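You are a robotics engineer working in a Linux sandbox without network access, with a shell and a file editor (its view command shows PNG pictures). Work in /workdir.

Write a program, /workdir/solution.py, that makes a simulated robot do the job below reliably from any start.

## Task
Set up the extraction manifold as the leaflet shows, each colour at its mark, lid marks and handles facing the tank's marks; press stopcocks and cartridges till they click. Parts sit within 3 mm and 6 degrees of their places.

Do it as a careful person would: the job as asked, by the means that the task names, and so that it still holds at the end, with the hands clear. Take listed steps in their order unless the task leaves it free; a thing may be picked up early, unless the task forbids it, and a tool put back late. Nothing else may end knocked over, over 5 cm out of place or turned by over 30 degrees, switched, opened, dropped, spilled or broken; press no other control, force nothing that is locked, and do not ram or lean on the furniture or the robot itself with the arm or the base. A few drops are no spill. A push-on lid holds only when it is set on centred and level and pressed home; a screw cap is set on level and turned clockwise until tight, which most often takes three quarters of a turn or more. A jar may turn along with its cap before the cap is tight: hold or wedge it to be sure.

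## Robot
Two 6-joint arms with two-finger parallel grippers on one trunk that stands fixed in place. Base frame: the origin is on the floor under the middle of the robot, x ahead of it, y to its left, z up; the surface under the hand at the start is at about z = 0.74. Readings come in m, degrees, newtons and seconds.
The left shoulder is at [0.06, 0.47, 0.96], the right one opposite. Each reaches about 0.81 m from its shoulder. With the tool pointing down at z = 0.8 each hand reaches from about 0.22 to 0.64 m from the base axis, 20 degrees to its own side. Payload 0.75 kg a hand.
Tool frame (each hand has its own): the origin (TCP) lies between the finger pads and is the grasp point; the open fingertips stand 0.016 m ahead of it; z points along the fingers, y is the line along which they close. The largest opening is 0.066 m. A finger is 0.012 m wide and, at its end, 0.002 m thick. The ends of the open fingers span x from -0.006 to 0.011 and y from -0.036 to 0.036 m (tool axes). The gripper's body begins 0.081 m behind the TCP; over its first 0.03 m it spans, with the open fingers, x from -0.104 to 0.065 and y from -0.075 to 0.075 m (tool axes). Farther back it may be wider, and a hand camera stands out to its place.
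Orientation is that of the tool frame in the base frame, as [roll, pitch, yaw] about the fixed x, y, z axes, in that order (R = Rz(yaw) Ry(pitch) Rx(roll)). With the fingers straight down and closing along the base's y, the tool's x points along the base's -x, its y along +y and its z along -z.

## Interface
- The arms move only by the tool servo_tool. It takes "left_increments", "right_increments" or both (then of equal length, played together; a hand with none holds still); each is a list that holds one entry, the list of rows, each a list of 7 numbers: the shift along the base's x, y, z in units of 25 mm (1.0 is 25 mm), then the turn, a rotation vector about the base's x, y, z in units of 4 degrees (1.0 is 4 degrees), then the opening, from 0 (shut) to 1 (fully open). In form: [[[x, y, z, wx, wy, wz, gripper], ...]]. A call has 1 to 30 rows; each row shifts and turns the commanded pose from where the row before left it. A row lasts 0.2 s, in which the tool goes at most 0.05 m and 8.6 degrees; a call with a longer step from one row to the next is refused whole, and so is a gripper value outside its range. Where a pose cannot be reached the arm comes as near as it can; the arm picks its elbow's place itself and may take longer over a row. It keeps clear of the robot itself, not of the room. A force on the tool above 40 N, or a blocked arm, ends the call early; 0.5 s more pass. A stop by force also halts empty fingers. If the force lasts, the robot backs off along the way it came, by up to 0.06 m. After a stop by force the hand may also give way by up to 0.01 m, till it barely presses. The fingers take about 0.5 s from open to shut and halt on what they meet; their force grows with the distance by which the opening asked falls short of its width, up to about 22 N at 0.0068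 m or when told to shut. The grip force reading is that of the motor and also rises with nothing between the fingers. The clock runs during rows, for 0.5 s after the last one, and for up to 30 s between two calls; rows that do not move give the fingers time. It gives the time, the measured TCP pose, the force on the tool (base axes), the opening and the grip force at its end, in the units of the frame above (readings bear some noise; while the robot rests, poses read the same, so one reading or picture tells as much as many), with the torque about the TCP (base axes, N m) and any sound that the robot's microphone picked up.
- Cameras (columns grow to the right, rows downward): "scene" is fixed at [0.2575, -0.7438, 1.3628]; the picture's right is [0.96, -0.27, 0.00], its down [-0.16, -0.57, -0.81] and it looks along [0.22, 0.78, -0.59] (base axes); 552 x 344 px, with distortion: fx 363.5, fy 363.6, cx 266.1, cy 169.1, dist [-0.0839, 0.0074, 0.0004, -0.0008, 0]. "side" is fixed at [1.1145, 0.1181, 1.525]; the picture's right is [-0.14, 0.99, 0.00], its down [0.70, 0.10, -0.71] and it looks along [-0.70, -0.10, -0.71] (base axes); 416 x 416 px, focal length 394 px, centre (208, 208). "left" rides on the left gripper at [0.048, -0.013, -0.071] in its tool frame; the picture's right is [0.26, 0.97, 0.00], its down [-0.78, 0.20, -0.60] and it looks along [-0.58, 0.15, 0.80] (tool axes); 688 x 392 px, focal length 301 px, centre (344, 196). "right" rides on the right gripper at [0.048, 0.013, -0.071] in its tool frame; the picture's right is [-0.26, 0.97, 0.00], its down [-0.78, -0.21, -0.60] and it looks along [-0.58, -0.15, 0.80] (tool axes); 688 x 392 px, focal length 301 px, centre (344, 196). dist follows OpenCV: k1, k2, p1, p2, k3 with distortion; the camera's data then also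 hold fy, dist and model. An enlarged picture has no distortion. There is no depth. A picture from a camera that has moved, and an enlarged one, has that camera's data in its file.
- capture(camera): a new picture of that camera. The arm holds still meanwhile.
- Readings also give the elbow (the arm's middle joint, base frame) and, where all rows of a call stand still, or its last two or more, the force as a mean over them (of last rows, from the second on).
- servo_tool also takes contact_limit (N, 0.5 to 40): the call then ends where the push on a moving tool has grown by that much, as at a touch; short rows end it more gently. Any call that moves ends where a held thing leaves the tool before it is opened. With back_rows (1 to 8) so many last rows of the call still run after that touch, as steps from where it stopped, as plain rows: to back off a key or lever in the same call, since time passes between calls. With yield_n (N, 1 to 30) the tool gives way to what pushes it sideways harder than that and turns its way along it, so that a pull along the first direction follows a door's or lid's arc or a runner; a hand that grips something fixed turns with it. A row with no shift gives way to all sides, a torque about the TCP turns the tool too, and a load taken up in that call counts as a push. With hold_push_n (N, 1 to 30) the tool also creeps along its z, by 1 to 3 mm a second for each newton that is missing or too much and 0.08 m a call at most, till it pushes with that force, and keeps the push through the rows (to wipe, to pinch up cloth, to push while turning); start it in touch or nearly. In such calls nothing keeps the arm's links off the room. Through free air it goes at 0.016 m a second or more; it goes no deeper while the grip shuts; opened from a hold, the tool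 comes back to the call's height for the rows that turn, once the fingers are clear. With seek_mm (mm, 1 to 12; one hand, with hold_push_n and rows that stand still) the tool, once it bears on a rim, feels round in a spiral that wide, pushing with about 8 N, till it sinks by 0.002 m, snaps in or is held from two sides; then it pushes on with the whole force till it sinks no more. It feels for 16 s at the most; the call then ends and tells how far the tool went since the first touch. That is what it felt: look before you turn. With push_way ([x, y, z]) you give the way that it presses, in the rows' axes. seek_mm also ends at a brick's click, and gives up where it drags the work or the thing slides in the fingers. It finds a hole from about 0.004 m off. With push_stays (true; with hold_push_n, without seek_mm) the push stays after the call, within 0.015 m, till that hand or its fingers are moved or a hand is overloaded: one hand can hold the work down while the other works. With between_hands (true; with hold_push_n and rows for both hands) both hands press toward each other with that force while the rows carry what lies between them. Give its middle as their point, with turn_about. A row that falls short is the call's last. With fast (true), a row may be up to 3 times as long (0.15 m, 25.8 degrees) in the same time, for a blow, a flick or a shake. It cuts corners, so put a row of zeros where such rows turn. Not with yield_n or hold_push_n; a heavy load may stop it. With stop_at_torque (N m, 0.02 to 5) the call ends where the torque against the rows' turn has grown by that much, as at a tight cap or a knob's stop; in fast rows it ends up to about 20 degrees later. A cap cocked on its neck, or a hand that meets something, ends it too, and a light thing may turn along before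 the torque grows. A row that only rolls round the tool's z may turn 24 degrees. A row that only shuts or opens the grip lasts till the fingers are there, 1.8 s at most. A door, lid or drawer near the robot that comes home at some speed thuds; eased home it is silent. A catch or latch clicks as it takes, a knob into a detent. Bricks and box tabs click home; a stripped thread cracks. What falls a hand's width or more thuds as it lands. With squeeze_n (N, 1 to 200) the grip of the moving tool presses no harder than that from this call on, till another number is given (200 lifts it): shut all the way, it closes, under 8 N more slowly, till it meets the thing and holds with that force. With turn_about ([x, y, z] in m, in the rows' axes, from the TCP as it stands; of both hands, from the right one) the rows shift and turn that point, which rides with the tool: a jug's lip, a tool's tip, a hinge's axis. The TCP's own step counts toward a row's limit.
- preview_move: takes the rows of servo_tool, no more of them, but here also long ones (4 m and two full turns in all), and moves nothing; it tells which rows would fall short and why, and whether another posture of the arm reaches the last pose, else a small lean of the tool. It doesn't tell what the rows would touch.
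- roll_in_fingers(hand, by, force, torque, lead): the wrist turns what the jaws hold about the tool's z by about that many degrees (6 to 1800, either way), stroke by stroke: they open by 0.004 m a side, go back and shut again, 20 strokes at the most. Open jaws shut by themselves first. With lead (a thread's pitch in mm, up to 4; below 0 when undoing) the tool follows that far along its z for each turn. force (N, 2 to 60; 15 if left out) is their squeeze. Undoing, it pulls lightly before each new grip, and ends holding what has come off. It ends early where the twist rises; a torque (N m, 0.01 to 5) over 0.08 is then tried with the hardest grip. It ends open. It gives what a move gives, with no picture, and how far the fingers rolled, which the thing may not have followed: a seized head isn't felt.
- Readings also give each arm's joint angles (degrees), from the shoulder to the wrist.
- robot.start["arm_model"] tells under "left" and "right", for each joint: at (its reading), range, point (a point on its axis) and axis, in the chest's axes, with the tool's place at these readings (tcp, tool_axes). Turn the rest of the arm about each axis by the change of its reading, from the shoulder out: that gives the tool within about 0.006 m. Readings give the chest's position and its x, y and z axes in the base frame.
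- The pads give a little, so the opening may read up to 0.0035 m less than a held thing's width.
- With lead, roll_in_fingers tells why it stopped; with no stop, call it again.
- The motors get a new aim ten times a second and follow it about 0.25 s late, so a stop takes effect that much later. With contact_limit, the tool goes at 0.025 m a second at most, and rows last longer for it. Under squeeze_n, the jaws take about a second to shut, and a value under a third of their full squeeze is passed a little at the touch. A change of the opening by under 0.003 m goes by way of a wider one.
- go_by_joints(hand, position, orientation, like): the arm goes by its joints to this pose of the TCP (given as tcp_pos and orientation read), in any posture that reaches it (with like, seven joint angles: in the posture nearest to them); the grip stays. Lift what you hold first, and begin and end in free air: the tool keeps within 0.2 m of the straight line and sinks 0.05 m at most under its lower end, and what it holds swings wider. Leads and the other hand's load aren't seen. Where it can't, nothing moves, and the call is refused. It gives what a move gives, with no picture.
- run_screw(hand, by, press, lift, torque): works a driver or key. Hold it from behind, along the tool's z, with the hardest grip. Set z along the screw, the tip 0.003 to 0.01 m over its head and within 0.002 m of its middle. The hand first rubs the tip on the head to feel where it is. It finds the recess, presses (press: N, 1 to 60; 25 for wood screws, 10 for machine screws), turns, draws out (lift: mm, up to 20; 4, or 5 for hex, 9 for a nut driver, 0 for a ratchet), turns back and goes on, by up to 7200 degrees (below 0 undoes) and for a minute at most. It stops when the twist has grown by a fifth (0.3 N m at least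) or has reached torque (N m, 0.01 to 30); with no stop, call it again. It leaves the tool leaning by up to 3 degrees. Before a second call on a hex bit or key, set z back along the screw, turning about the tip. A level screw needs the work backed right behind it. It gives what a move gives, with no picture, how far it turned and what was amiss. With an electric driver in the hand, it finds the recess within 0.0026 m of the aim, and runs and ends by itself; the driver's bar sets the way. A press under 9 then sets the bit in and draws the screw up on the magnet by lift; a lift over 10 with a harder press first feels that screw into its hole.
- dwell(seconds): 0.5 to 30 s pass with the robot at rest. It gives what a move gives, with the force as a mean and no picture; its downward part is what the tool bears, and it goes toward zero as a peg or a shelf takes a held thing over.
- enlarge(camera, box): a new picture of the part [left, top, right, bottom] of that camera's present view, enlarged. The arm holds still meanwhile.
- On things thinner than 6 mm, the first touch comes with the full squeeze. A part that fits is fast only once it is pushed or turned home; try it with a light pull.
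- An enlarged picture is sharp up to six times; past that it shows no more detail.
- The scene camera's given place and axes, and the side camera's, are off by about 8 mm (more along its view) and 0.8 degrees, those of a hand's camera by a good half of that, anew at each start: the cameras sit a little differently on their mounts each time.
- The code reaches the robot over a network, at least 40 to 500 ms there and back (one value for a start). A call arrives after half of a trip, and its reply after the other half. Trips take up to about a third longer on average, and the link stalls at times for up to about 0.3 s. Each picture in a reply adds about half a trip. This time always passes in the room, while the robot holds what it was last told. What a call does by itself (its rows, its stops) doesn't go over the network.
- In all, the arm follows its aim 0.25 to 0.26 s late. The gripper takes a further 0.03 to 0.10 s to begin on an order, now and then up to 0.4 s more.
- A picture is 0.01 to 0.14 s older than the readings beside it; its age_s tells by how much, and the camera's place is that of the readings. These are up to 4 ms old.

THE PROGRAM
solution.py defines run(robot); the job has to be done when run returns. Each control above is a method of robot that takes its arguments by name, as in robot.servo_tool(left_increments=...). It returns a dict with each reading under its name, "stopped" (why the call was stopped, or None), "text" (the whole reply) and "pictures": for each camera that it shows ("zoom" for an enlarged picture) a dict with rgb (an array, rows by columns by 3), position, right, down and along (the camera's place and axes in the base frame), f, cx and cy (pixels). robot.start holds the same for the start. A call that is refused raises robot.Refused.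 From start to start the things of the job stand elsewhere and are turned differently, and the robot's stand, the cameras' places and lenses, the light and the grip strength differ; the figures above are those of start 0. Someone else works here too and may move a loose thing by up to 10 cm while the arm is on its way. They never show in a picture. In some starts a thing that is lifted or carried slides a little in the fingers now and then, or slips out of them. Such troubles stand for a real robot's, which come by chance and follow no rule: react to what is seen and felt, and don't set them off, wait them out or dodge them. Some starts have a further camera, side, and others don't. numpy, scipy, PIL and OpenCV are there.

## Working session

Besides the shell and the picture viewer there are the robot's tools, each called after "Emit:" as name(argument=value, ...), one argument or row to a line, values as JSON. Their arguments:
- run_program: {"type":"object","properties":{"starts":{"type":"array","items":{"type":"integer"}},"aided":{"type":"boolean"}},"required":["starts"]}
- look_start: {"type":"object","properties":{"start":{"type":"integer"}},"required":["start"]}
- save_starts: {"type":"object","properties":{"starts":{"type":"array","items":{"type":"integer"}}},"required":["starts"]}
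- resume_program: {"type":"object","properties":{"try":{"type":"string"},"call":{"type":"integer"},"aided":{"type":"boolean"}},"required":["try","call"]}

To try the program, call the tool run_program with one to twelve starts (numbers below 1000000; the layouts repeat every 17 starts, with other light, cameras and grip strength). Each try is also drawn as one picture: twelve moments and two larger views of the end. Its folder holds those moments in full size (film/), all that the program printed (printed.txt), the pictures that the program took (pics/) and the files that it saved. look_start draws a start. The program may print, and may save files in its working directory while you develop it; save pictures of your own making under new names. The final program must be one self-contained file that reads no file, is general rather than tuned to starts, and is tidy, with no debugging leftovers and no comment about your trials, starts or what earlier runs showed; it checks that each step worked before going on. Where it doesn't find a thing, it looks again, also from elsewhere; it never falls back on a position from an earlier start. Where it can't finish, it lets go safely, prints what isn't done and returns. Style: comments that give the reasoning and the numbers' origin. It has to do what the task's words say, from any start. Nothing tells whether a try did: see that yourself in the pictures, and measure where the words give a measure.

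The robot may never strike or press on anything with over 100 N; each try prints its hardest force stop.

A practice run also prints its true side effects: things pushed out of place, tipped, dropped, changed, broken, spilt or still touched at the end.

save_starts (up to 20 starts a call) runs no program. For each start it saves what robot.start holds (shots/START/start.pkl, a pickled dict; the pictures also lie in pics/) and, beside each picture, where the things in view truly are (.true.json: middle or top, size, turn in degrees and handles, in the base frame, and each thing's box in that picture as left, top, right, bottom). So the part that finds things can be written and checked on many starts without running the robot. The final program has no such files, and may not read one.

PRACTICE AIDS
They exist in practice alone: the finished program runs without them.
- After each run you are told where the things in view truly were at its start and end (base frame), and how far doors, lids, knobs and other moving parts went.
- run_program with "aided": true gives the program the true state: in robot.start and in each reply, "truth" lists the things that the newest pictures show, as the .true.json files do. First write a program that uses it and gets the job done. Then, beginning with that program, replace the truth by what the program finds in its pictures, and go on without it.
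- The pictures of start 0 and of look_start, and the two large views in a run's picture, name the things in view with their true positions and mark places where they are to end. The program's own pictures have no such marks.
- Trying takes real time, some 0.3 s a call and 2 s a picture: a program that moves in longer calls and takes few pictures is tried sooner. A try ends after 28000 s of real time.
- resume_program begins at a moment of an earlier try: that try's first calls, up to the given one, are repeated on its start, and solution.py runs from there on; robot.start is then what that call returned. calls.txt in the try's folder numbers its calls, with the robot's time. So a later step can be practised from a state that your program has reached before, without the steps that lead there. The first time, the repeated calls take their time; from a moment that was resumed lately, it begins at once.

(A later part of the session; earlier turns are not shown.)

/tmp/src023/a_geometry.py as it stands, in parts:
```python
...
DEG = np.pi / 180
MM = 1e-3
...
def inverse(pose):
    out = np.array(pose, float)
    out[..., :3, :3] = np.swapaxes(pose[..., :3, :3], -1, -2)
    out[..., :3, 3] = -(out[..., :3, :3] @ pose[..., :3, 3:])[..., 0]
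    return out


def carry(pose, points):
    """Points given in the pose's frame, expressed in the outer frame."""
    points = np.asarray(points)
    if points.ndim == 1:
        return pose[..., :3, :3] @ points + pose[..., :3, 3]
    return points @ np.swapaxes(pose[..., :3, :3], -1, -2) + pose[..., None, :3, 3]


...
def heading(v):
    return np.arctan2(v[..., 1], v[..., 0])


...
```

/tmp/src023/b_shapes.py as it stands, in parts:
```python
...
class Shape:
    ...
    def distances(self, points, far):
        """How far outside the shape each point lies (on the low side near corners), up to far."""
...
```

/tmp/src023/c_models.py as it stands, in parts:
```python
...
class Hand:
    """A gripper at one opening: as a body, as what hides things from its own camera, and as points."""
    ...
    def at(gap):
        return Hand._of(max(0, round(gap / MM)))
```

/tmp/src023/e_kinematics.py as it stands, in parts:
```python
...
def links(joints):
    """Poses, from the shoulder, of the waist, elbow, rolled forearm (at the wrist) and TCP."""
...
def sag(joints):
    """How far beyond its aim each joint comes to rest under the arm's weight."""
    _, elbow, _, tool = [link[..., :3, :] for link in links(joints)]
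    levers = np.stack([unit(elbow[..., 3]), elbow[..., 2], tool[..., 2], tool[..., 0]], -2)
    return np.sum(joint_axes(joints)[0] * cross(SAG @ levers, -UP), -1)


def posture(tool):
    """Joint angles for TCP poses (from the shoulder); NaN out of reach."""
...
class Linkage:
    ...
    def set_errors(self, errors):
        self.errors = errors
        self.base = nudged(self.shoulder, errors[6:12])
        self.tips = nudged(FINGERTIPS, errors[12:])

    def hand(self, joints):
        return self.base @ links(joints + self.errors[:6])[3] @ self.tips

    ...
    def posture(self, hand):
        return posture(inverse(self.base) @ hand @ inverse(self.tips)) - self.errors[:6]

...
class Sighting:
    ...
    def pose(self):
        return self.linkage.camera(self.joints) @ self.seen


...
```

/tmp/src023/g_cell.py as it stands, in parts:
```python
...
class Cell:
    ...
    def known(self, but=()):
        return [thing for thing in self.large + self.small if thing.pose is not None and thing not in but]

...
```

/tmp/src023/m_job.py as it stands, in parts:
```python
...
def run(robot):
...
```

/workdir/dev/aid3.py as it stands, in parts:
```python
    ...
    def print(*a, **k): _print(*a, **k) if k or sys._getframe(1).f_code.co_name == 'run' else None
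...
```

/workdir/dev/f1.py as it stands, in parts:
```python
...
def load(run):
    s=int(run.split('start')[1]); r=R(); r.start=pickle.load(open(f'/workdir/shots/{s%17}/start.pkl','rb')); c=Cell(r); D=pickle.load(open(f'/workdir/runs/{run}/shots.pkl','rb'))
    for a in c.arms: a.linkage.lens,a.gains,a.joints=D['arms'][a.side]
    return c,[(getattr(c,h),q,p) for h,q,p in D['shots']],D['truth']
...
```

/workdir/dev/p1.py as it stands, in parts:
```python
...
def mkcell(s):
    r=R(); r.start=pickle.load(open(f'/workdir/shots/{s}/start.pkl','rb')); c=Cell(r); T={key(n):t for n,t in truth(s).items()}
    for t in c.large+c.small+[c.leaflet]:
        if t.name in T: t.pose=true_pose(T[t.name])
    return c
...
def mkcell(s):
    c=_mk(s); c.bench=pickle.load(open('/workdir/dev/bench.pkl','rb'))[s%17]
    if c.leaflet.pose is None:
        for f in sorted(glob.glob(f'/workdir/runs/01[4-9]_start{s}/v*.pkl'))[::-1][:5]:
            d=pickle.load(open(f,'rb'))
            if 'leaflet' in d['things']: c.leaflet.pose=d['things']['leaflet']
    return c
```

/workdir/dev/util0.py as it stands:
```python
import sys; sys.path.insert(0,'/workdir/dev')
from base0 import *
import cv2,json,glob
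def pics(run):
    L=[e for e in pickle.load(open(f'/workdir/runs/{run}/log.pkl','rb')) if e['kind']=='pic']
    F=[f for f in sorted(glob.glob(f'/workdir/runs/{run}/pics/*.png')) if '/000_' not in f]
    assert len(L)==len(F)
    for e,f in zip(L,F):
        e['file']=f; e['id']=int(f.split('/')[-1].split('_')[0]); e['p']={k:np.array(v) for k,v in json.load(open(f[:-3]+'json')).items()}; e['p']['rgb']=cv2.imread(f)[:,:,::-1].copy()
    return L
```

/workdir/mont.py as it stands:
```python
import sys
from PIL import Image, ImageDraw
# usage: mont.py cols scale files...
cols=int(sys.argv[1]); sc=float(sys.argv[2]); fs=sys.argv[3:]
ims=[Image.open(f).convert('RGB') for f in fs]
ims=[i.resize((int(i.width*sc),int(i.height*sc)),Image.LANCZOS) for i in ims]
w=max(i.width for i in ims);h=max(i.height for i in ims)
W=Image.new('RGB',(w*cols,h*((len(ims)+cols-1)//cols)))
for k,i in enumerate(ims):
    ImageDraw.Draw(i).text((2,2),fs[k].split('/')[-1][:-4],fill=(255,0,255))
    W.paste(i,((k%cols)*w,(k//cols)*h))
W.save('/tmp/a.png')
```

```bash
cd /workdir; cat dev/aid3.py; cat dev/dbg.py; cat lg.sh; cat tr.py | head -40; ls dev runs | head -150 | tr '\n' ' '
```

```text
def _wrap(cls, name, before=None, after=None):
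    f = getattr(cls, name)
    def g(self, *a, **k):
        if before: note(*before(self, *a))
        t = time.process_time(); r = f(self, *a, **k)
        if after: note(*after(self, r, *a), *([f'cpu {time.process_time() - t:.0f}'] if time.process_time() - t > 2 else []))
        return r
    setattr(cls, name, g)
def _off(s): o = s.offsets() / MM; return f"off {o.mean(0)} zmax {o[:, 2].max():.1f} ang {step_between(s.at(0), s.part.pose)[3:] / DEG}"
_wrap(Planner, 'plan', after=lambda s, r, p: ('PLAN', p.name, r, '' if r.site is None else r.site[:3, 3] / MM))
_wrap(Gauge, 'ranked', after=lambda s, r, *a: ('vantage', len(r)))
_wrap(Gauge, 'measure', after=lambda s, r, *a: ('MEASURE' if isinstance(s, Fitter) else 'TAP', r, _off(s), truly(s.part)))
_wrap(Plugger, 'press', before=lambda s: ('touch', _off(s)), after=lambda s, r: ('pressed', s.cell.missing_clicks, _off(s)))
_wrap(Arm, 'ease_onto', before=lambda s, p, t: ('ease', (carry(s.hand, p) - t) / MM), after=lambda s, r, p, t: ('eased', (carry(s.hand, p) - t) / MM))
_wrap(Fitter, 'enter', after=lambda s, r, c, *a: ('ENTERED', c / MM, _off(s)))
_wrap(Arm, 'bear_down', before=lambda s, f, *p: ('bear', f))
_wrap(Job, 'install', after=lambda s, r, p: ('RESULT', p.name, p.seated, truly(p)))
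_wrap(Job, 'recover', before=lambda s, *a: ('TROUBLE', sys.exc_info()[1]))
_wrap(Cell, 'lose', before=lambda s, t: ('LOSE', t.name, sys._getframe(2).f_code.co_name))
_rc = Cell.reconsider
def rc_(self, views, part, *a):
    p = part.pose; _rc(self, views, part, *a)
    if part.pose is not p: note('RECONSIDERED', part.name, step_between(p, part.pose) / U6)
Cell.reconsider = rc_
_wrap(Planner, 'making_way', after=lambda s, r, p, o: ('PLAN slide', r, '' if r.site is None else step_between(o, r.site) / U6))
_wrap(Handler, 'slide_tank', after=lambda s, r, p: ('SLID miss', step_between(p.site, s.cell.tank.pose) / U6))
_install = Job.install
def install_(self, part):
    c = self.cell
    pickle.dump(dict(arms=[(a.linkage.errors, a.linkage.lens, a.gains, a.aim, a.opening, a.clicks, a.mount, a.wide) for a in c.arms], things=[(t.pose, t.lost, t.seated, t.plugged) for t in c.large + c.small], bench=c.bench, truth=DBG['truth'], calls=DBG['calls']), open(f"state_{DBG['calls']}.pkl", 'wb'))
    note('INSTALL', part.name)
    if part.name == os.environ.get('STOP', globals().get('STOP')) or DBG['calls'] > globals().get('MAXCALLS', 2500): raise SystemExit
    _install(self, part)
Job.install = install_
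_survey = Finder.survey
def survey_(self):
    c = self.cell
    if not globals().get('STATE'):
        _survey(self)
        for t in c.large + c.small: note('SURVEY', t.name, 'LOST' if t.lost else versus(t, t.pose))
        return
    d = pickle.load(open(STATE, 'rb')); DBG['truth'] = d['truth']; DBG['calls'] = d['calls']
    for a, (e, *rest) in zip(c.arms, d['arms']): a.linkage.set_errors(e); a.linkage.lens, a.gains, a.aim, a.opening, a.clicks, a.mount, a.wide = rest
    for t, s in zip(c.large + c.small, d['things']): t.pose, t.lost, t.seated, t.plugged = s
    c.bench = d['bench']
Finder.survey = survey_
def run(robot):
    global print
    _print = __import__("builtins").print
    def print(*a, **k): _print(*a, **k) if k or sys._getframe(1).f_code.co_name == 'run' else None
    if globals().get('STATE') and 'left_joint angles' not in robot.start: robot.start.update({k: v for k, v in robot.dwell(seconds=0.5).items() if k != 'pictures'})
    robot = Spy(robot); t0 = time.time(); job = Job(robot); cell = job.cell
    try: job.assemble(); job.stand_back()
    except SystemExit: pass
    except Exception: note(traceback.format_exc()); print(traceback.format_exc()[-400:])
    if DBG['truth']:
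        for cam in robot.start.get('pictures', ()):
            if cam in ('scene', 'side'): robot.capture(camera=cam)
        for p in [cell.rack, cell.lid] + cell.small: note('END', p.name, truly(p))
    print('seated', sum(t.seated for t in cell.known()), 'missing', cell.missing_clicks, DBG['calls'], DBG['pics'], round(time.time() - t0), round(time.process_time()), __import__("resource").getrusage(0).ru_maxrss // 1024)
# ---- development wrapper: logging only ----
import sys, os, pickle, time, traceback, re
cv2.setNumThreads(1)
np.set_printoptions(precision=1, suppress=True, linewidth=200)
U6 = np.array([MM] * 3 + [DEG] * 3)
START = int(os.getcwd().split('start')[-1].split('_')[0]) if '_start' in os.getcwd() else 0
DBG = dict(t=0, n=0, truth={}, calls=0, pics=0, cell=None)
LOG = open('log.txt', 'w') if '_start' in os.getcwd() else None
def _gs(g):
    G = g.poses[0]; return f"({G[0,3]*1e3:.0f},z{G[2,3]*1e3:.0f} l{angle_between(G[:3,2],-UP)/DEG:.0f}{'^' if G[2,0]>.01 else ''})"
Plan.__repr__ = lambda p: f"{p.cost:.1f}" + (p.arm.side[0].upper() + _gs(p.grasp) + (_gs(p.next_grasp) if p.next_grasp else '') if p.arm else '')
def note(*a):
    print(f"{DBG['t']:.0f}s c{DBG['calls']}", *[f'{x:.1f}' if isinstance(x, float) else re.sub(r'\[ +', '[', re.sub(' +', ' ', str(x))) for x in a], file=LOG, flush=True)
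def _key(n):
    w = n.split(); return ' '.join(w[-2:]) if 'board' in n else (w[0] + ' ' + w[-1] if w[0] in COLOURS.values() else w[-1])
def true_of(thing, fresh=False):
    t = DBG['truth'].get(thing.name)
    if t is None or (fresh and t['call'] != DBG['lastpic']): return None
    return shift(*t['centre']) @ turn(2, t['yaw'] * DEG) @ turn(0, t.get('tilt', 0) * DEG) @ shift(*-thing.shape.middle)
class Spy:
    def __init__(s, r):
        s.r = r; s.start = r.start; s.Refused = r.Refused; s.take(r.start, True)
    def take(s, r, pic):
        DBG['t'] = r.get('time', DBG['t'])
        if pic:
            DBG['lastpic'] = DBG['calls']
            for t in r.get('truth', []): DBG['truth'][_key(t['name'])] = dict(t, call=DBG['calls'])
    def __getattr__(s, n):
        def f(**k):
            r = getattr(s.r, n)(**k); DBG['calls'] += 1; DBG['pics'] += bool(r.get('pictures')); s.take(r, bool(r.get('pictures')))
            odd = [l for l in r['text'].split('\n') if not re.match(r'(time|left|right|chest|stops so|stopped in)', l)] if not r.get('pictures') else []
            if odd or r['stopped']: note('TEXT', odd, r['stopped'])
            return r
        return f
def overlay(view, items, text):
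    im = np.clip(view.image, 0, 255).astype(np.uint8)[:, :, ::-1].copy()
    if not hasattr(view, 'n'): DBG['n'] += 1; view.n = DBG['n']; view.drawn = {}; view.fits = []
    shape, pose, col = items[0]; view.drawn[shape] = Outline(view, shape, pose).pixels, text
    for (px, _), col in zip(view.drawn.values(), [(255, 0, 255), (255, 255, 0), (0, 128, 255)] * 9):
        for u in px: cv2.circle(im, tuple((u * 8).astype(int)), 10, col, -1, cv2.LINE_AA, 3)
    for c, w in (((0, 0, 0), 3), ((0, 255, 255), 1)): cv2.putText(im, f"{view.n} " + ', '.join(t for _, t in view.drawn.values()), (3, im.shape[0] - 6), 0, .7, c, w)
    cv2.imwrite(f"v{view.n:03d}.jpg", im)
    return f"v{view.n}"
def versus(thing, pose):
    T = true_of(thing)
    if T is None: return ''
    t = DBG['truth'][thing.name]
    return f"err {(carry(pose, thing.shape.middle) - t['centre']) / MM} tilt {angle_between(pose[:3, 2], UP) / DEG:.1f}/{t.get('tilt', 0)} yaw {heading(pose[:3, 0]) / DEG:.1f}/{t['yaw']}"
def keep(cell, view, thing, **more):
    view.fits.append(dict(pose=view.pose, name=thing.name, before=thing.pose, things={t.name: t.pose for t in cell.known() if not t.lost}, **more))
    pickle.dump(dict(rgb=cv2.imencode('.png', view.rgb)[1] if len(view.fits) == 1 else view.png, f=view.focal, c=view.centre + .5, gains=view.gains, side=view.arm.side, fits=view.fits,
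                     hands=[(x.gap, x.hand) for x in (view.arm, cell.other(view.arm))], truth=dict(DBG['truth']), **view.fits[-1]), open(f"v{view.n:03d}.pkl", 'wb'))
    if len(view.fits) == 1: view.png = pickle.load(open(f"v{view.n:03d}.pkl", 'rb'))['rgb']
_fit = Cell.fit
def fit_(self, view, thing, *a, **k):
    f = _fit(self, view, thing, *a, **k)
    if {sys._getframe(i).f_code.co_name for i in (1, 2)} & {'calibrate_on', 'scan', 'fits_at', 'spot_at_seat'}: return f
    n = overlay(view, [(thing.shape, f.pose, (255, 0, 255))], f'{thing.name} {f.merit:.2f}')
    note(n, view.arm.side[0], thing.name, f'm{f.merit:.2f} n{f.count}', step_between(thing.pose, f.pose) / U6, versus(thing, f.pose))
    keep(self, view, thing, fit=f.pose, args=a, kw=k)
    return f
if LOG: Cell.fit = fit_
_rests = Finder.try_rests
def rests_(self, view, part, pixel, ground):
    f = _rests(view, part, pixel, ground)
    if f.merit > .3:
        n = overlay(view, [(part.shape, f.pose, (255, 0, 255))], f'{part.name} {f.merit:.2f}'); keep(self.cell, view, part, fit=f.pose, pixel=pixel, ground=ground)
        note(n, 'rests', part.name, f'm{f.merit:.2f} n{f.count}', versus(part, f.pose))
    return f
if LOG: Finder.try_rests = rests_
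_place = Cell.place
def place_(self, thing, pose, **k):
    if thing.lost: note('FOUND', thing.name, versus(thing, pose))
    _place(self, thing, pose, **k)
if LOG: Cell.place = place_
_cal = Finder.calibrate_on
def cal_(self, shots):
    pickle.dump(dict(shots=[(a.side, q, p) for a, q, p in shots], arms={a.side: (a.linkage.lens, a.gains, a.joints) for a in self.cell.arms}, truth=dict(DBG['truth'])), open('shots.pkl', 'wb'))
    t = time.process_time(); _cal(self, shots); note('calibrated', time.process_time() - t, [a.linkage.errors[:6] / DEG for a in self.cell.arms])
if LOG: Finder.calibrate_on = cal_
_settle = Arm.settle
def settle(self, hand, *a, **k):
    c = DBG['calls']; r = _settle(self, hand, *a, **k); note('settle', self.side, DBG['calls'] - c, step_between(hand, self.hand) / U6); return r
Arm.settle = settle
_grip = Arm.grip
def grip(self, o, *a, **k):
    h = self.hand; _grip(self, o, *a, **k); note('grip', self.side, o / MM, self.gap / MM, step_between(h, self.hand)[:3] / MM)
Arm.grip = grip

def truly(part):
    P, B = true_of(part), true_of(part.base)
    if P is None or B is None: return ''
    if B[:3, 0] @ part.base.pose[:3, 0] < 0: B = B @ turn(2, np.pi)
    return f"truly {(carry(inverse(B @ part.seat), carry(P, part.shape.middle)) - part.shape.middle) / MM} tilt {DBG['truth'][part.name].get('tilt')} yaw {wrapped(heading(P[:3, 0]) - heading(B[:3, 0])) / DEG:.0f}"
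_send = Arm.send
MOV = open('moves.pkl', 'wb') if LOG else None
_read = Arm.read
def read(self, r):
    _read(self, r); self.wrench = np.r_[r[self.side + "_wrist_force"], r[self.side + '_wrist_torque']]; self.squeeze = r[self.side + '_grasp_force']
Arm.read = read
def send(self, aims, **k):
    q0, a0 = self.joints, self.aim
    try: _send(self, aims, **k)
    finally: pickle.dump(dict(call=DBG['calls'], side=self.side, q0=q0, q=self.joints, a0=a0, aims=np.array(aims), w=self.wrench, load=self.load and self.load.name, gap=self.gap, sq=self.squeeze), MOV); MOV.flush()
Arm.send = send
#!/bin/bash
# lg.sh run from to [v]  : log lines between call numbers
awk -v a=$2 -v b=$3 -v v=${4:-0} '{c=substr($2,2)+0; if(c>=a&&c<=b&&(v||$3!~/^v[0-9]/)) {$1=""; print}}' /workdir/runs/$1/log.txt | sed 's/ yaw [-0-9./]*//; s/ zmax [-0-9.]*//' | cut -c2-150
import sys,glob,re,collections
for d in sorted(glob.glob(f'/workdir/runs/{sys.argv[1]}_start*'),key=lambda d:int(d.split('start')[1])):
    if len(sys.argv)>2 and d.split('start')[1] not in sys.argv[2:]: continue
    out=[]; cur=None
    for l in open(d+'/log.txt'):
        w=l.split()
        if len(w)<3: continue
        if w[2]=='INSTALL': c0=int(w[1][1:]); cur=''.join(x[0] for x in w[3:]) if len(w)>4 else w[3]; T=collections.Counter()
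        if w[2]=='TROUBLE' and cur: T[re.sub(r'the |red |yellow |green |blue |thought to be|is ','',' '.join(w[3:]))[:34]]+=1
        if w[2]=='TEXT' and cur and ('pop' in l or 'thud' in l): T['POP' if 'pop' in l else 'THUD']+=1
        if w[2]=='RESULT': out.append(f"{cur}{'' if 'True' in l else '!'} {int(w[1][1:])-c0}"+(f"@{c0}"+str(dict(T)).replace("'",'') if T else ''))
        if 'Traceback' in l: out.append('CRASH')
    print(d.split('start')[1],'|',', '.join(out))
dev: a1.py aid1.py aid2.py aid3.py base0.py bench.pkl cal10.pkl cal11.pkl cal12.pkl cal13.pkl cal15.pkl cal16.pkl cal2.pkl cal3.pkl cal4.pkl cal5.pkl cal7.pkl cal8.pkl dbg.py e1.py e2.py e3.py e4.py ed.py f1.py f2.py f3.py f4.py g1.py g2.py g3.py g4.py g5.py g6.py g7.py g8.py h1.py h2.py m1.py m2.py m3.py m4.py models0.py mv.py mv2.py mv3.py p1.py p2.py p3.py p4.py p6.py parts.py q1.py q2.py q3.py smoke.py t.py truth.pkl util0.py v0.py v1.py w1.py w2.py w3.py w4.py x1.py x2.py x3.py x4.py  runs: 002_start0 003_start0 004_start0 005_start1 005_start14 005_start6 005_start9 006_start0 006_start14 007_start10 007_start11 007_start12 007_start13 007_start15 007_start16 007_start2 007_start3 007_start4 007_start5 007_start7 007_start8 008_start10 008_start13 008_start16 008_start8 009_start10 009_start13 009_start16 009_start8 010_start16 011_start16 012_start16 013_start1 014_start0 014_start14 014_start15 014_start2 014_start3 014_start9 015_start1 015_start10 016_start1 017_start0 017_start11 017_start13 017_start16 017_start4 017_start5 017_start6 017_start7 017_start8 017_start9 018_start0 018_start1 018_start3 018_start5 018_start6 018_start7 019_start0 019_start1 019_start2 019_start3 020_start0 020_start1 021_start0 021_start1 022_start1 022_start10 022_start11 022_start12 022_start14 022_start15 022_start2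 022_start3 022_start5 022_start8 023_start0 023_start13 
```

```bash
cd /workdir; ./lg.sh 023_start15 455 480 1 | cut -c1-220 | head -70
```

```text
c457 v103 r lid m0.89 n169 [-0.1 -0.3 0. -0.6 0.2 0.1] err [-2.7 2.8 0.7] tilt 0.7/1
c457 v103 r tank m0.00 n0 [0. 0. 0. 0. 0. 0.] err [-2.4 3.1 0.6] tilt 0.1/0
c457 v104 l lid m0.94 n205 [0.2 -1.2 -1.7 -0.9 -0.8 0. ] err [-2.8 2. -1. ] tilt 1.2/1
c457 v104 l tank m0.66 n65 [-1.3 0.7 1.8 -0.5 0.6 -0.3] err [-3.1 4.3 2.3] tilt 0.8/0
c457 v103 r lid m0.89 n169 [-0.1 -0.2 0.1 -0.1 0.2 0.3] err [-2.7 2.8 0.7] tilt 0.7/1
c457 v103 r tank m0.00 n0 [0. 0. 0. 0. 0. 0.] err [-2.5 3.1 0.7] tilt 0.1/0
c457 v104 l lid m0.94 n205 [0.7 -0.9 -1.1 -0.2 -0.7 0.3] err [-2.2 2.1 -0.4] tilt 1.0/1
c457 v104 l tank m0.66 n66 [-0.5 0.5 1.6 -0.5 0.6 -0.3] err [-2.3 4.1 2.2] tilt 0.8/0
c457 v103 r lid m0.89 n169 [-0.1 -0.2 0.1 -0.1 0.2 0.3] err [-2.7 2.8 0.7] tilt 0.7/1
c457 v103 r tank m0.00 n0 [0. 0. 0. 0. 0. 0.] err [-2.4 3.1 0.7] tilt 0.1/0
c457 v104 l lid m0.94 n206 [0.3 -0.2 -0.2 0. -0.3 0.3] err [-2.5 2.8 0.4] tilt 0.5/1
c457 v104 l tank m0.66 n66 [-0.4 0.1 0.5 -0.6 0.6 -0.3] err [-2.1 3.8 1. ] tilt 0.9/0
c457 MEASURE True off [-0.9 -0.5 10.6] ang [-0.4 0. -0.1] truly [-0.1 0.4 10.6] tilt 1
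c457 ENTERED 19.0 off [-0.9 -0.5 10.6] ang [-0.4 0. -0.1]
c459 grip right 66.0 65.9 [0.5 0.5 0.5]
c462 v105 r lid m0.92 n131 [0.3 -0.3 1.1 -0.1 -0.1 0.2] err [-2.6 3.1 1.2] tilt 0.2/0
c462 v105 r tank m0.00 n0 [0. 0. 0. 0. 0. 0.] err [-2.4 3.1 0.6] tilt 0.1/0
c462 v106 l lid m0.94 n214 [0.3 -0.8 -0.2 -0.1 -0.6 0.1] err [-2.7 2.6 -0.1] tilt 0.6/0
c462 v106 l tank m0.65 n65 [-1.3 0.5 1.9 -0.3 0.4 -0.2] err [-3.2 4. 2.4] tilt 0.6/0
c462 v105 r lid m0.92 n131 [-0. -0.3 0.2 -0.1 0.2 0.2] err [-2.6 3. 1.2] tilt 0.2/0
c462 v105 r tank m0.00 n0 [0. 0. 0. 0. 0. 0.] err [-2.7 3. 0.7] tilt 0.0/0
c462 v106 l lid m0.94 n214 [0.4 -0.7 -0.9 -0.1 -0.3 0.1] err [-2.3 2.6 0.1] tilt 0.5/0
c462 v106 l tank m0.65 n66 [-0.4 0.5 1.5 -0.4 0.4 -0.2] err [-2.7 3.9 2.1] tilt 0.6/0
c462 v105 r lid m0.92 n131 [0. -0.2 0.1 -0.1 0.2 0.2] err [-2.6 3.1 1.1] tilt 0.1/0
c462 v105 r tank m0.00 n0 [0. 0. 0. 0. 0. 0.] err [-2.7 3. 0.7] tilt 0.1/0
c462 v106 l lid m0.94 n214 [0.1 -0.2 -0.2 0. -0.1 0.2] err [-2.5 3.1 0.7] tilt 0.3/0
c462 v106 l tank m0.65 n66 [-0.3 0.1 0.4 -0.6 0.5 -0.3] err [-2.4 3.7 0.9] tilt 0.8/0
c462 MEASURE True off [0.6 -0. 0.9] ang [0. -0.2 0.1] truly [-0.1 -0.6 0.5] tilt 0
c462 RESULT lid True truly [-0.1 -0.6 0.5] tilt 0 cpu 25
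c462 INSTALL red stopcock
c462 PLAN red stopcock 1.3R(-2,z24 l60^)
c466 v107 r red stopcock m0.80 n75 [0.2 -0.1 3.1 2.4 3.5 -0.3] err [0.3 2.9 2.9] tilt 43.9/41
c470 settle right 4 [0.5 -0.1 -1.4 0.1 -0.1 0.2]
c472 TEXT ['heard: thud, thud'] None
c473 settle right 2 [-0.6 0.3 -0.7 -0.1 0.2 0.2]
c474 grip right 0.0 10.5 [0.3 -1. 0.7]
c476 v108 r red stopcock m0.69 n43 [0.1 -1.1 -0.9 -2.4 0.7 -0.9] err [0.1 2.7 2.2] tilt 43.6/42
c476 PLAN red stopcock -0.5R(-1,z24 l59^)
c478 vantage 78
```

```bash
cd /workdir; cat dev/p1.py | head -40; cat > dev/z1.py <<'E'
import pickle,glob,sys
for f in sorted(glob.glob('/workdir/runs/023_start15/state_*.pkl'),key=lambda f:int(f.split('_')[-1][:-4]))[:9]:
    d=pickle.load(open(f,'rb')); t=d['truth'].get('blue cartridge'); print(d['calls'],t and {k:t[k] for k in ('centre','yaw','tilt','call') if k in t})
E
python3 dev/z1.py; ls runs/023_start15/film; grep -n -i "blue.*cartridge" runs/023_start15/log.txt | head -8 | cut -c1-160
```

```text
from v1 import *
class R: pass
def key(n):
    w=n.split(); return ' '.join(w[-2:]) if 'board' in n else (w[0]+' '+w[-1] if w[0] in CN else w[-1])
def gs(g):
    G=g.poses[0]; return f"({G[0,3]*1e3:.0f},z{G[2,3]*1e3:.0f} l{angle_between(G[:3,2],-UP)/DEG:.0f}{'^' if G[2,0]>.01 else ''})"
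def mkcell(s):
    r=R(); r.start=pickle.load(open(f'/workdir/shots/{s}/start.pkl','rb')); c=Cell(r); T={key(n):t for n,t in truth(s).items()}
    for t in c.large+c.small+[c.leaflet]:
        if t.name in T: t.pose=true_pose(T[t.name])
    return c
if __name__=='__main__':
  for s in map(int,sys.argv[1:]):
    t0=time.time(); c=mkcell(s); P=Planner(c); out=[]
    if s==5: c.tank.pose=shift(.649,.065,.74)@turn(2,-90*DEG)
    for p in [c.rack]+c.tubes+[c.lid]+c.stopcocks+c.cartridges:
        pl=P.plan(p); out.append(f"{p.name.split()[-1][:2]}:{pl.cost:.1f}"+(pl.arm.side[0].upper()+gs(pl.grasp)+(gs(pl.next_grasp) if pl.next_grasp else '') if pl.arm else ''))
        p.pose=p.base.pose@p.seat
    print(s,f'{time.time()-t0:.0f}s',' '.join(out),flush=True)
_mk=mkcell
def mkcell(s):
    c=_mk(s); c.bench=pickle.load(open('/workdir/dev/bench.pkl','rb'))[s%17]
    if c.leaflet.pose is None:
        for f in sorted(glob.glob(f'/workdir/runs/01[4-9]_start{s}/v*.pkl'))[::-1][:5]:
            d=pickle.load(open(f,'rb'))
            if 'leaflet' in d['things']: c.leaflet.pose=d['things']['leaflet']
    return c
73 {'centre': [0.467, -0.494, 0.752], 'yaw': 136.0, 'tilt': 80, 'call': 73}
220 {'centre': [0.467, -0.494, 0.752], 'yaw': 136.0, 'tilt': 80, 'call': 220}
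266 {'centre': [0.467, -0.494, 0.752], 'yaw': 136.0, 'tilt': 80, 'call': 266}
320 {'centre': [0.467, -0.494, 0.752], 'yaw': 136.0, 'tilt': 80, 'call': 320}
355 {'centre': [0.467, -0.494, 0.752], 'yaw': 136.0, 'tilt': 80, 'call': 355}
399 {'centre': [0.467, -0.494, 0.752], 'yaw': 136.0, 'tilt': 80, 'call': 399}
462 {'centre': [0.467, -0.494, 0.752], 'yaw': 136.0, 'tilt': 80, 'call': 462}
513 {'centre': [0.456, -0.666, 0.009], 'yaw': 110.0, 'tilt': 88, 'call': 513}
554 {'centre': [0.456, -0.666, 0.009], 'yaw': 110.0, 'tilt': 88, 'call': 554}
00_0s.png
01_55s.png
02_142s.png
03_247s.png
04_394s.png
05_614s.png
06_848s.png
07_1109s.png
08_1369s.png
09_1688s.png
10_2081s.png
11_2400s.png
16:98s c44 v1 rests blue cartridge m0.63 n68 err [-72.5 771.9 43.8] tilt 1.1/80 yaw 0.0/136.0
24:98s c53 v3 rests blue cartridge m0.88 n80 err [-0.4 2.2 0.7] tilt 80.9/80 yaw 135.9/136.0
25:98s c53 FOUND blue cartridge err [-0. 2.1 -0.1] tilt 80.9/80 yaw 135.9/136.0
71:170s c73 SURVEY blue cartridge err [-0. 2.1 -0.1] tilt 80.9/80 yaw 135.9/136.0
1543:1811s c824 INSTALL blue cartridge
1544:1811s c824 PLAN blue cartridge 0.5R(-0,z20 l60) 
1545:1828s c828 v214 r blue cartridge m0.02 n78 [-8.4 2.3 -0.1 0.7 -1. 3.3] err [0.9 177.7 743.6] tilt 79.7/88 yaw 139.2/110.0
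1546:1828s c828 LOSE blue cartridge sight_lying
```

```bash
cd /workdir/dev; cat v1.py | head -20; cat > st.py <<'E'
from p1 import *
def load_state(run, calls=None):
    s=int(run.split('start')[1]); c=mkcell(s%17)
    fs=sorted(glob.glob(f'/workdir/runs/{run}/state_*.pkl'),key=lambda f:int(f.split('_')[-1][:-4]))
    f=[f for f in fs if calls is None or int(f.split('_')[-1][:-4])<=calls][-1]
    d=pickle.load(open(f,'rb'))
    for a,(e,*rest) in zip(c.arms,d['arms']): a.linkage.set_errors(e); a.linkage.lens,a.gains,a.aim,a.opening,a.clicks,a.mount,a.wide=rest
    for t,x in zip(c.large+c.small,d['things']): t.pose,t.lost,t.seated,t.plugged=x
    c.bench=d['bench']; return c,d
def moves(run):
    out=[]; f=open(f'/workdir/runs/{run}/moves.pkl','rb')
    while True:
        try: out.append(pickle.load(f))
        except Exception: return out
E
cat > z2.py <<'E'
from st import *
c,d=load_state('023_start15',470); b=c.cartridges[3]; a=c.right
for m in moves('023_start15'):
    if 462<=m['call']<=476 and m['side']=='right':
        h=Hand.at(m['gap']); 
        qs=[posture(inverse(a.linkage.shoulder)@x) for x in m['aims']]; qs=np.array([q+sag(q) for q in qs]+[m['q']])
        P=carry(a.linkage.hand(qs),h.points); D=b.shape.distances(carry(inverse(b.pose),P.reshape(-1,3)),0.1).reshape(len(qs),-1)
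        k=D[-1].argmin(); print(m['call'],np.round(D.min(1)/MM)[-8:],h.points[k]/MM, P[-1,k]/MM, 'lowest',P[-1,:,2].min()/MM)
E
OPENBLAS_NUM_THREADS=1 python3 z2.py; cd ..; rm -f /tmp/a.png; python3 mont.py 2 1 runs/023_start15/v003.jpg runs/023_start15/v107.jpg
```

```text
import sys; sys.path.insert(0,'/workdir/dev')
import util0, base0, json, glob, pickle, time, os
for f in sorted(glob.glob('/workdir/src/*.py')): exec(compile(open(f).read(),f,'exec'))
np.set_printoptions(precision=2,suppress=True,linewidth=170)
U=np.array([MM]*3+[DEG]*3)
def campose(p):
    T=np.eye(4); u,_,V=np.linalg.svd(np.c_[p['right'],p['down'],p['along']]); T[:3,:3]=u@V; T[:3,3]=p['position']; return T
CN={v:k for k,v in COLOURS.items()}
def shape_of(n):
    w=n.split()
    if 'tank' in n: return tank_shape()
    if 'leaflet' in n: return leaflet_shape()
    if 'rack' in n: return rack_shape()
    if 'lid' in n: return lid_shape()
    if 'tube board' in n: return tube_board_shape()
    if 'board' in n: return cartridge_board_shape()
    return dict(tube=tube_shape,stopcock=stopcock_shape,cartridge=cartridge_shape)[w[-1]](CN[w[0]])
_S={}
def true_pose(t):
    n=t['name']
465 [100. 100. 100. 100. 100. 100. 100. 100.] [-12.1 -12.9 -22. ] [ 577.36 -358.83  813.85] lowest 797.685033070443
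467 [100. 100.  99.  96.  96.  96.  99.  99.] [ 5.  12.6  0. ] [ 569.91 -410.1   791.44] lowest 779.8483920620591
468 [ 98.  98.  98.  99. 100.] [-12.1 -12.9 -22. ] [ 579.26 -369.79  795.13] lowest 777.9313979136668
469 [ 95.  95.  95.  99. 100.] [-12.1 -12.9 -22. ] [ 581.33 -372.8   795.62] lowest 778.4743839637989
470 [100. 100. 100.  99.  99.] [-5.  12.6  0. ] [ 564.19 -402.33  784.32] lowest 775.96170657137
471 [89. 86. 83. 83. 83. 90. 91.] [-5.  12.6  0. ] [ 563.34 -409.29  769.43] lowest 760.9558402787317
472 [89. 89. 89. 90. 91.] [-5.  12.6  0. ] [ 563.23 -409.18  768.53] lowest 760.2073275115199
473 [91. 91. 91. 90. 90.] [-5.  12.6  0. ] [ 562.17 -410.16  769.16] lowest 760.6489048101398
474 [95. 95. 95. 94.] [-5.   6.6  0. ] [ 567.06 -407.83  767.82] lowest 763.3835846933309
475 [100. 100. 100. 100. 100. 100. 100.  98.] [-5.   6.6  0. ] [ 564.02 -408.67  806.45] lowest 801.9162323635001
```

View /tmp/a.png

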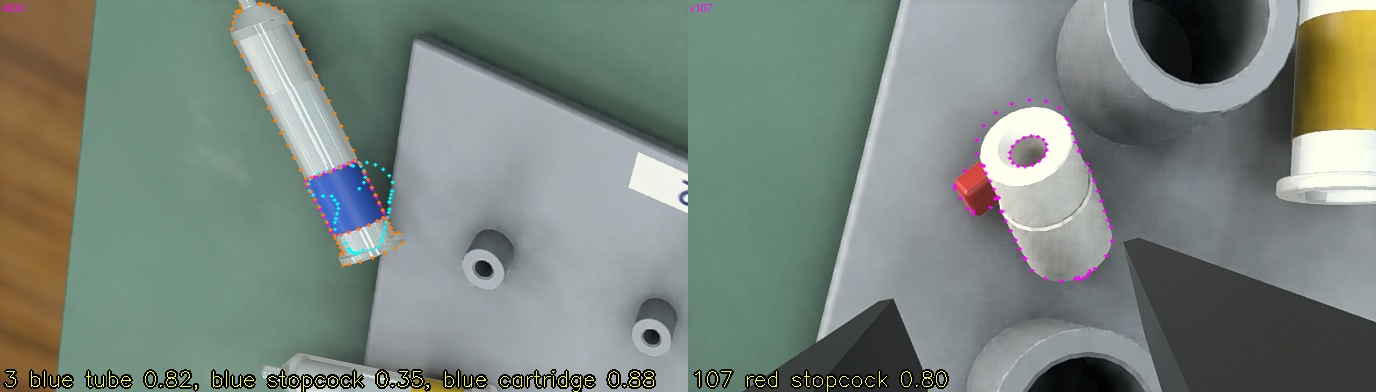

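```bash
cd /workdir/dev; cat > z2.py <<'E'
from st import *
for v in range(100,112):
    d=pickle.load(open(f'/workdir/runs/023_start15/v{v:03d}.pkl','rb'))
    print(v,[(n[:6],d['truth'][n]['centre'],d['truth'][n]['yaw'],d['truth'][n]['call']) for n in ('blue cartridge','cartridge board','red stopcock')])
c,d=load_state('023_start15',470); b=c.cartridges[3]; a=c.right
for m in moves('023_start15'):
    if 462<=m['call']<=476:
        a=c.right if m['side']=='right' else c.left
        L=links(m['q']); print(m['call'],m['side'],m['w'][:3],'elbow',(a.linkage.base@L[1])[:3,3],'wrist',(a.linkage.base@L[2])[:3,3], m['q']/DEG, 'x',a.linkage.hand(m['q'])[:3,0])
E
OPENBLAS_NUM_THREADS=1 python3 z2.py; sed -n 465,473p ../runs/023_start15/calls.txt | cut -c1-120; ls ../runs/023_start15 | grep -v "^v[0-9]\|state_"
```

```text
100 [('blue c', [0.467, -0.494, 0.752], 136.0, 449), ('cartri', [0.506, -0.357, 0.759], -85.0, 423), ('red st', [0.571, -0.405, 0.757], 58.0, 449)]
101 [('blue c', [0.467, -0.494, 0.752], 136.0, 452), ('cartri', [0.506, -0.357, 0.759], -85.0, 423), ('red st', [0.571, -0.405, 0.757], 58.0, 452)]
102 [('blue c', [0.467, -0.494, 0.752], 136.0, 452), ('cartri', [0.506, -0.357, 0.759], -85.0, 423), ('red st', [0.571, -0.405, 0.757], 58.0, 452)]
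103 [('blue c', [0.467, -0.494, 0.752], 136.0, 457), ('cartri', [0.506, -0.357, 0.759], -85.0, 423), ('red st', [0.571, -0.405, 0.757], 58.0, 457)]
104 [('blue c', [0.467, -0.494, 0.752], 136.0, 457), ('cartri', [0.506, -0.357, 0.759], -85.0, 423), ('red st', [0.571, -0.405, 0.757], 58.0, 457)]
105 [('blue c', [0.467, -0.494, 0.752], 136.0, 462), ('cartri', [0.506, -0.357, 0.759], -85.0, 423), ('red st', [0.571, -0.405, 0.757], 58.0, 462)]
106 [('blue c', [0.467, -0.494, 0.752], 136.0, 462), ('cartri', [0.506, -0.357, 0.759], -85.0, 423), ('red st', [0.571, -0.405, 0.757], 58.0, 462)]
107 [('blue c', [0.467, -0.494, 0.752], 136.0, 466), ('cartri', [0.506, -0.357, 0.759], -85.0, 466), ('red st', [0.571, -0.405, 0.757], 58.0, 466)]
108 [('blue c', [0.456, -0.666, 0.009], 110.0, 476), ('cartri', [0.505, -0.358, 0.759], -85.0, 476), ('red st', [0.568, -0.407, 0.796], 58.0, 476)]
109 [('blue c', [0.456, -0.666, 0.009], 110.0, 481), ('cartri', [0.505, -0.358, 0.759], -85.0, 477), ('red st', [0.575, -0.141, 0.923], 88.0, 481)]
110 [('blue c', [0.456, -0.666, 0.009], 110.0, 481), ('cartri', [0.505, -0.358, 0.759], -85.0, 477), ('red st', [0.575, -0.141, 0.923], 88.0, 481)]
111 [('blue c', [0.456, -0.666, 0.009], 110.0, 484), ('cartri', [0.505, -0.358, 0.759], -85.0, 477), ('red st', [0.575, -0.141, 0.889], 88.0, 484)]
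463 left [-0.5  1.3  1.1] elbow [-0.01  0.5   1.26] wrist [0.27 0.4  1.31] [-19.2  -25.34 105.54  -0.32  89.44  20.68] x [-0.79  0.59 -0.14]
465 right [-2.9 -1.3  0.3] elbow [ 0.31 -0.37  1.11] wrist [ 0.57 -0.28  0.99] [ 20.94  50.58  62.18 -29.53  79.57 -95.04] x [ 0.63 -0.67  0.39]
467 right [-8.4 -3.8  1.2] elbow [ 0.32 -0.38  1.09] wrist [ 0.59 -0.3   0.98] [ 18.11  53.29  59.51 -26.06  80.42 -99.35] x [ 0.64 -0.7   0.32]
468 right [-6.2 -1.8 -1. ] elbow [ 0.32 -0.38  1.09] wrist [ 0.58 -0.3   0.98] [ 18.5   53.59  59.26 -25.91  80.37 -99.52] x [ 0.65 -0.69  0.32]
469 right [-0.2  0.6  0.4] elbow [ 0.32 -0.38  1.09] wrist [ 0.59 -0.3   0.98] [ 18.2   53.62  59.12 -26.17  80.18 -99.51] x [ 0.65 -0.69  0.32]
470 right [ 2.1  1.  -0.4] elbow [ 0.32 -0.38  1.09] wrist [ 0.58 -0.3   0.97] [ 18.19  53.64  59.59 -26.16  79.8  -99.42] x [ 0.65 -0.69  0.32]
471 right [ 3.2  0.5 -1.1] elbow [ 0.33 -0.39  1.09] wrist [ 0.59 -0.3   0.96] [ 17.53  54.79  60.46 -26.45  78.04 -99.1 ] x [ 0.65 -0.69  0.32]
472 right [ 8.   3.1 -2.1] elbow [ 0.33 -0.39  1.09] wrist [ 0.58 -0.31  0.96] [ 17.52  54.51  61.12 -26.43  77.31 -98.96] x [ 0.65 -0.69  0.32]
473 right [ 6.   2.2 -1.9] elbow [ 0.33 -0.39  1.09] wrist [ 0.58 -0.31  0.96] [ 17.54  54.51  61.13 -26.65  77.69 -99.02] x [ 0.65 -0.69  0.32]
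474 right [8.7 2.6 1.4] elbow [ 0.33 -0.39  1.09] wrist [ 0.58 -0.31  0.96] [ 17.46  54.34  61.33 -26.76  77.52 -99.03] x [ 0.65 -0.69  0.32]
475 right [-4.7 -2.  -1.6] elbow [ 0.32 -0.39  1.11] wrist [ 0.58 -0.31  1.  ] [  17.43   50.31   61.41  -26.34   81.58 -100.94] x [ 0.65 -0.69  0.32]
465 1013.5 s servo_tool
466 1013.8 s enlarge
467 1016.9 s servo_tool
468 1018.6 s servo_tool
469 1020.3 s servo_tool
470 1021.9 s servo_tool
471 1024.0 s servo_tool
472 1025.6 s servo_tool
473 1027.2 s servo_tool
calls.txt
film
film.png
log.txt
moves.pkl
pics
printed.txt
shots.pkl
solution.py
```

```bash
cd /workdir/dev; cat > z2.py <<'E'
from st import *
c,d=load_state('023_start15',470); b=c.boards[1]; a=c.right
print(b.middle, heading(b.pose[:3,0])/DEG)
for m in moves('023_start15'):
    if 466<=m['call']<=476 and m['side']=='right':
        h=Hand.at(m['gap']); 
        P=carry(a.linkage.hand(m['q']),h.points)
        for t in c.known():
            D=t.shape.distances(carry(inverse(t.pose),P),0.1); k=D.argmin()
            if D[k]<0.012: print(m['call'],t.name,round(D[k]/MM,1),h.points[k]/MM, P[k]/MM)
E
OPENBLAS_NUM_THREADS=1 python3 z2.py; cd ..; python3 tr.py 022 15;  python3 tr.py 023 | cut -c1-700
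```

```text
[ 0.5  -0.35  0.76] -84.24481818196492
467 cartridge board 10.8 [-3.89 12.6   0.  ] [ 564.2  -403.91  788.6 ]
467 red stopcock 9.6 [  0.56 -11.4    0.  ] [ 585.39 -393.74  782.02]
468 cartridge board 10.2 [-5.71 11.19 -2.2 ] [ 564.08 -396.74  787.59]
468 red stopcock 9.8 [ 2.78 11.    0.  ] [ 569.62 -403.5   788.26]
469 cartridge board 10.5 [ 0.56 12.2   0.  ] [ 569.3  -405.63  788.45]
469 red stopcock 9.2 [-0.56 11.    0.  ] [ 569.5  -404.2   787.69]
470 cartridge board 8.8 [ 2.78 12.2   0.  ] [ 569.53 -407.49  786.67]
470 red stopcock 8.1 [ 0.56 11.    0.  ] [ 569.01 -405.28  785.57]
471 cartridge board 0.9 [ 5.92 14.48 -4.4 ] [ 569.23 -415.88  777.43]
471 red stopcock 3.5 [-5. 11.  0.] [ 564.56 -408.4   768.89]
472 cartridge board 0.8 [ 5.92 14.48 -4.4 ] [ 569.09 -415.79  776.53]
472 red stopcock 3.3 [-5. 11.  0.] [ 564.45 -408.29  768.  ]
473 cartridge board -0.5 [ 5.92 14.48 -4.4 ] [ 568.08 -416.71  777.18]
473 red stopcock 3.9 [ -5. -11.   0.] [ 580.07 -397.01  761.19]
474 cartridge board 4.3 [ 6.84 10.36 -8.8 ] [ 572.36 -414.02  780.68]
474 red stopcock -1.7 [-3.23 -5.19 -2.2 ] [ 577.27 -401.46  766.37]
15 | rack 48, rt 43, yt 73, gt 28, bt 32, lid! 117@298{tank not where it was: 1, None: 1}, lid! 149@415{tank not where it was: 1, None: 1}, lid! 149@564{tank not where it was: 1, None: 1}
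0 | rack 36, rt 28, yt 30, gt 30, bt 37, lid 42@285{lid not where it was : 1}, rs 53, ys 88, gs 57, bs 46, rc 40, yc 43, gc 42, bc 51
2 | rack 43, rt 48, yt 46, gt 52, bt 42, lid 160@320{lid does not go in: 1}, rs! 51@480{None: 1}, ys 47, gs 68, bs! 82@646{right hand blocked: 1, there no way to take stopcock to i: 5, None: 1}, rs 54, bs! 14@782{there no way to take stopcock to i: 6, None: 1}, bs! 14@796{there no way to take stopcock to i: 6, None: 1}
4 | rack 41, rt 35, yt 32, gt 34, bt 33, lid 31, rs 53, ys 74, gs 52, bs 141@496{stopcock not where it was : 1}, rc 43, yc 41, gc 45, bc 39
6 | rack 35, rt 29, yt 71@140{left hand blocked: 4}, gt 30, bt 89@241{tube has slipped in fingers: 1}, lid! 195@330{left hand blocked: 1, lid does not sit right: 5, None: 1}, lid! 242@525{lid does not sit right: 6, None: 1}, lid! 223@767{lid does not sit right: 6, None: 1}
7 | rack 69, rt 31, yt 61@185{fingers missed tube: 1, left arm was stopped: stopped in r: 1}, gt 27, bt 26, lid 31, rs! 118@330{fingers missed stopcock: 5, left hand blocked: 1, None: 1}, ys! 114@448{fingers missed stopcock: 6, None: 1}, gs! 123@562{fingers missed stopcock: 6, None: 1}, bs! 76@685{fingers missed stopcock: 6, None: 1}, rs! 113@761{fingers missed stopcock: 6, None: 1}, ys! 108@874{fingers missed stopcock: 6, None: 1}, gs! 108@982{fingers missed stopcock: 6, None: 1}, bs! 128@1090{fingers missed stopcock: 6, None: 1}
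9 | rack 37, rt 32, yt 39, gt 46, bt 59@229{left hand blocked: 1}, lid 31, rs 135, ys 54, gs! 100@508{None: 1}, bs 52, gs! 103@660{None: 1}, gs 69@763{stopcock not where it was : 1}, rc 43@832{POP: 1}, yc 58@875{POP: 3}, gc 42@933{POP: 2}, bc 47
13 | rack 41, rt 54, yt 30, gt 34, bt 27, lid! 65@283{left arm was stopped: stopped in r: 1, there no way to take lid to its pl: 5, None: 1}, lid! 14@348{there no way to take lid to its pl: 6, None: 1}, lid! 14@362{there no way to take lid to its pl: 6, None: 1}
14 | rack 67@88{left hand blocked: 1}, rt 60, yt 30, gt 31, bt 66@276{right hand blocked: 1}, lid 99@342{left hand blocked: 1}, rs 69@441{left hand blocked: 1}, ys 84@510{POP: 1}, gs 87, bs 88, rc! 70@769{POP: 1, stopcock has come out: 1, None: 1}, rs 84, yc 55@923{POP: 1}, gc 44, bc 47, rc 86@1069{POP: 2}
15 | rack 147@73{right hand blocked: 2}, rt 46, yt 54, gt 35, bt 44@355{left hand blocked: 1}, lid 63@399{right hand blocked: 1}, rs 51@462{THUD: 1}, ys 41, gs 57, bs 42, rc 48, yc 51, gc 72@752{POP: 2}, bc! 163@824{cartridge not where it was : 1, None: 1}, bc! 161@987{None: 1}, bc! 165@1148{None: 1}
16 | rack 41, rt 29, yt 34, gt 50@187{left hand blocked: 1}, bt 39, lid 46, rs 70, ys 67, gs 58, bs 54, rc 46, yc 43, gc 48, bc 42@708{POP: 1}
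```

```bash
cd /workdir; for d in runs/023_start*; do echo $d $(tail -1 $d/printed.txt); done; ./lg.sh 023_start13 283 310 1 | cut -c1-170 | head -30; ls runs/023_start13/pics | sed -n '1,400p' | tail -5
```

```text
runs/023_start0 seated 14 missing 0 751 316 2884 216 332
runs/023_start13 seated 5 missing 0 379 156 1203 94 327
runs/023_start14 seated 14 missing 0 1160 393 4847 280 331
runs/023_start15 seated 13 missing 0 1316 685 4405 253 331
runs/023_start16 seated 14 missing 0 754 280 2958 193 325
runs/023_start2 seated 9 missing 0 814 285 2680 187 327
runs/023_start4 seated 14 missing 0 809 369 2723 219 331
runs/023_start6 seated 5 missing 0 994 365 2782 216 327
runs/023_start7 seated 6 missing 0 1220 316 3786 289 327
runs/023_start9 seated 14 missing 0 1026 369 3904 328 332
c283 v59 l blue tube m0.67 n18 [-0.8 1.3 0.3 0.9 0.2 -0. ] err [1.7 1.3 -0.3] tilt 1.0/0
c283 v59 l rack m0.78 n68 [0.5 -0.6 -0.8 -0.5 -0.5 -0. ] err [2.7 -0.2 -1.4] tilt 0.6/0
c283 v60 r blue tube m0.73 n30 [1.5 1.1 1.3 0.8 -1.6 -0. ] err [2.7 1.2 0.7] tilt 1.8/0
c283 v60 r rack m0.70 n79 [1.9 0.7 0.1 0.4 -0.2 -0.1] err [4.3 0.4 -0.5] tilt 0.5/0
c283 v59 l blue tube m0.67 n18 [-0.7 0.7 -0. 0.6 0.6 0. ] err [1.7 1.3 -0.3] tilt 1.0/0
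c283 v59 l rack m0.78 n68 [0.5 -0.5 -0.7 -0.5 -0.5 0. ] err [2.7 -0.2 -1.4] tilt 0.6/0
c283 v60 r blue tube m0.73 n30 [0.4 0.2 0.4 0.4 -0.9 -0. ] err [1.7 1. 0.2] tilt 1.6/0
c283 v60 r rack m0.67 n80 [1.2 1. -0.3 0.7 -0.3 -0. ] err [3.5 0.5 -1. ] tilt 0.8/0
c283 v59 l blue tube m0.68 n19 [-0.2 0.4 0. 0.4 0.2 0. ] err [1.8 1.2 -0.3] tilt 0.8/0
c283 v59 l rack m0.76 n68 [-0.5 -0.2 0.2 -0.5 0.2 -0. ] err [2.2 0.1 -0.5] tilt 0.4/0
c283 v60 r blue tube m0.73 n30 [0. -0.1 0.3 0.1 -0.5 -0. ] err [1.6 0.9 -0. ] tilt 1.0/0
c283 v60 r rack m0.71 n79 [0.3 0.1 0.1 0.1 -0.2 0.3] err [2.6 0.1 -0.6] tilt 0.3/0
c283 MEASURE True off [0.3 0.5 0.3] ang [0.2 -0.6 -0.6] truly [-0.3 0.4 0. ] tilt 0
c283 RESULT blue tube True truly [-0.3 0.4 0. ] tilt 0 cpu 5
c283 INSTALL lid
c283 PLAN lid 0.6L(-1,z26 l10)
c289 v61 l lid m0.95 n168 [-1.2 -0.5 -0.8 -0.3 0.3 0.1] err [3.2 -0.3 0.2] tilt 0.7/0
c290 settle left 1 [1.1 0.9 -0.2 0.1 -0.2 0. ]
c294 settle left 3 [1.7 -0.1 0.7 0. -0.3 -0.1]
c295 grip left 0.0 59.3 [-0.8 0.3 -0. ]
c297 v62 l lid m0.93 n169 [-0.2 0.6 -0.2 0.2 0.4 0.1] err [2.6 -0.1 -1. ] tilt 0.2/1
c297 PLAN lid -0.6L(-0,z27 l10)
c300 TEXT [] stopped in row 11 (left hand): the held thing left the tool; the commanded pose is now the measured one
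c300 TROUBLE the left arm was stopped: stopped in row 11 (left hand): the held thing left the tool; the commanded pose is now the measured one
c301 grip right 66.0 66.1 [-0.3 0.1 0.5]
c302 grip left 0.0 0.0 [0.8 1.1 0.2]
c302 LOSE lid get_clear
c303 grip left 10.0 9.9 [0.3 -0.4 -1.3]
378_left.png
421_scene.json
421_scene.png
422_side.json
422_side.png
```

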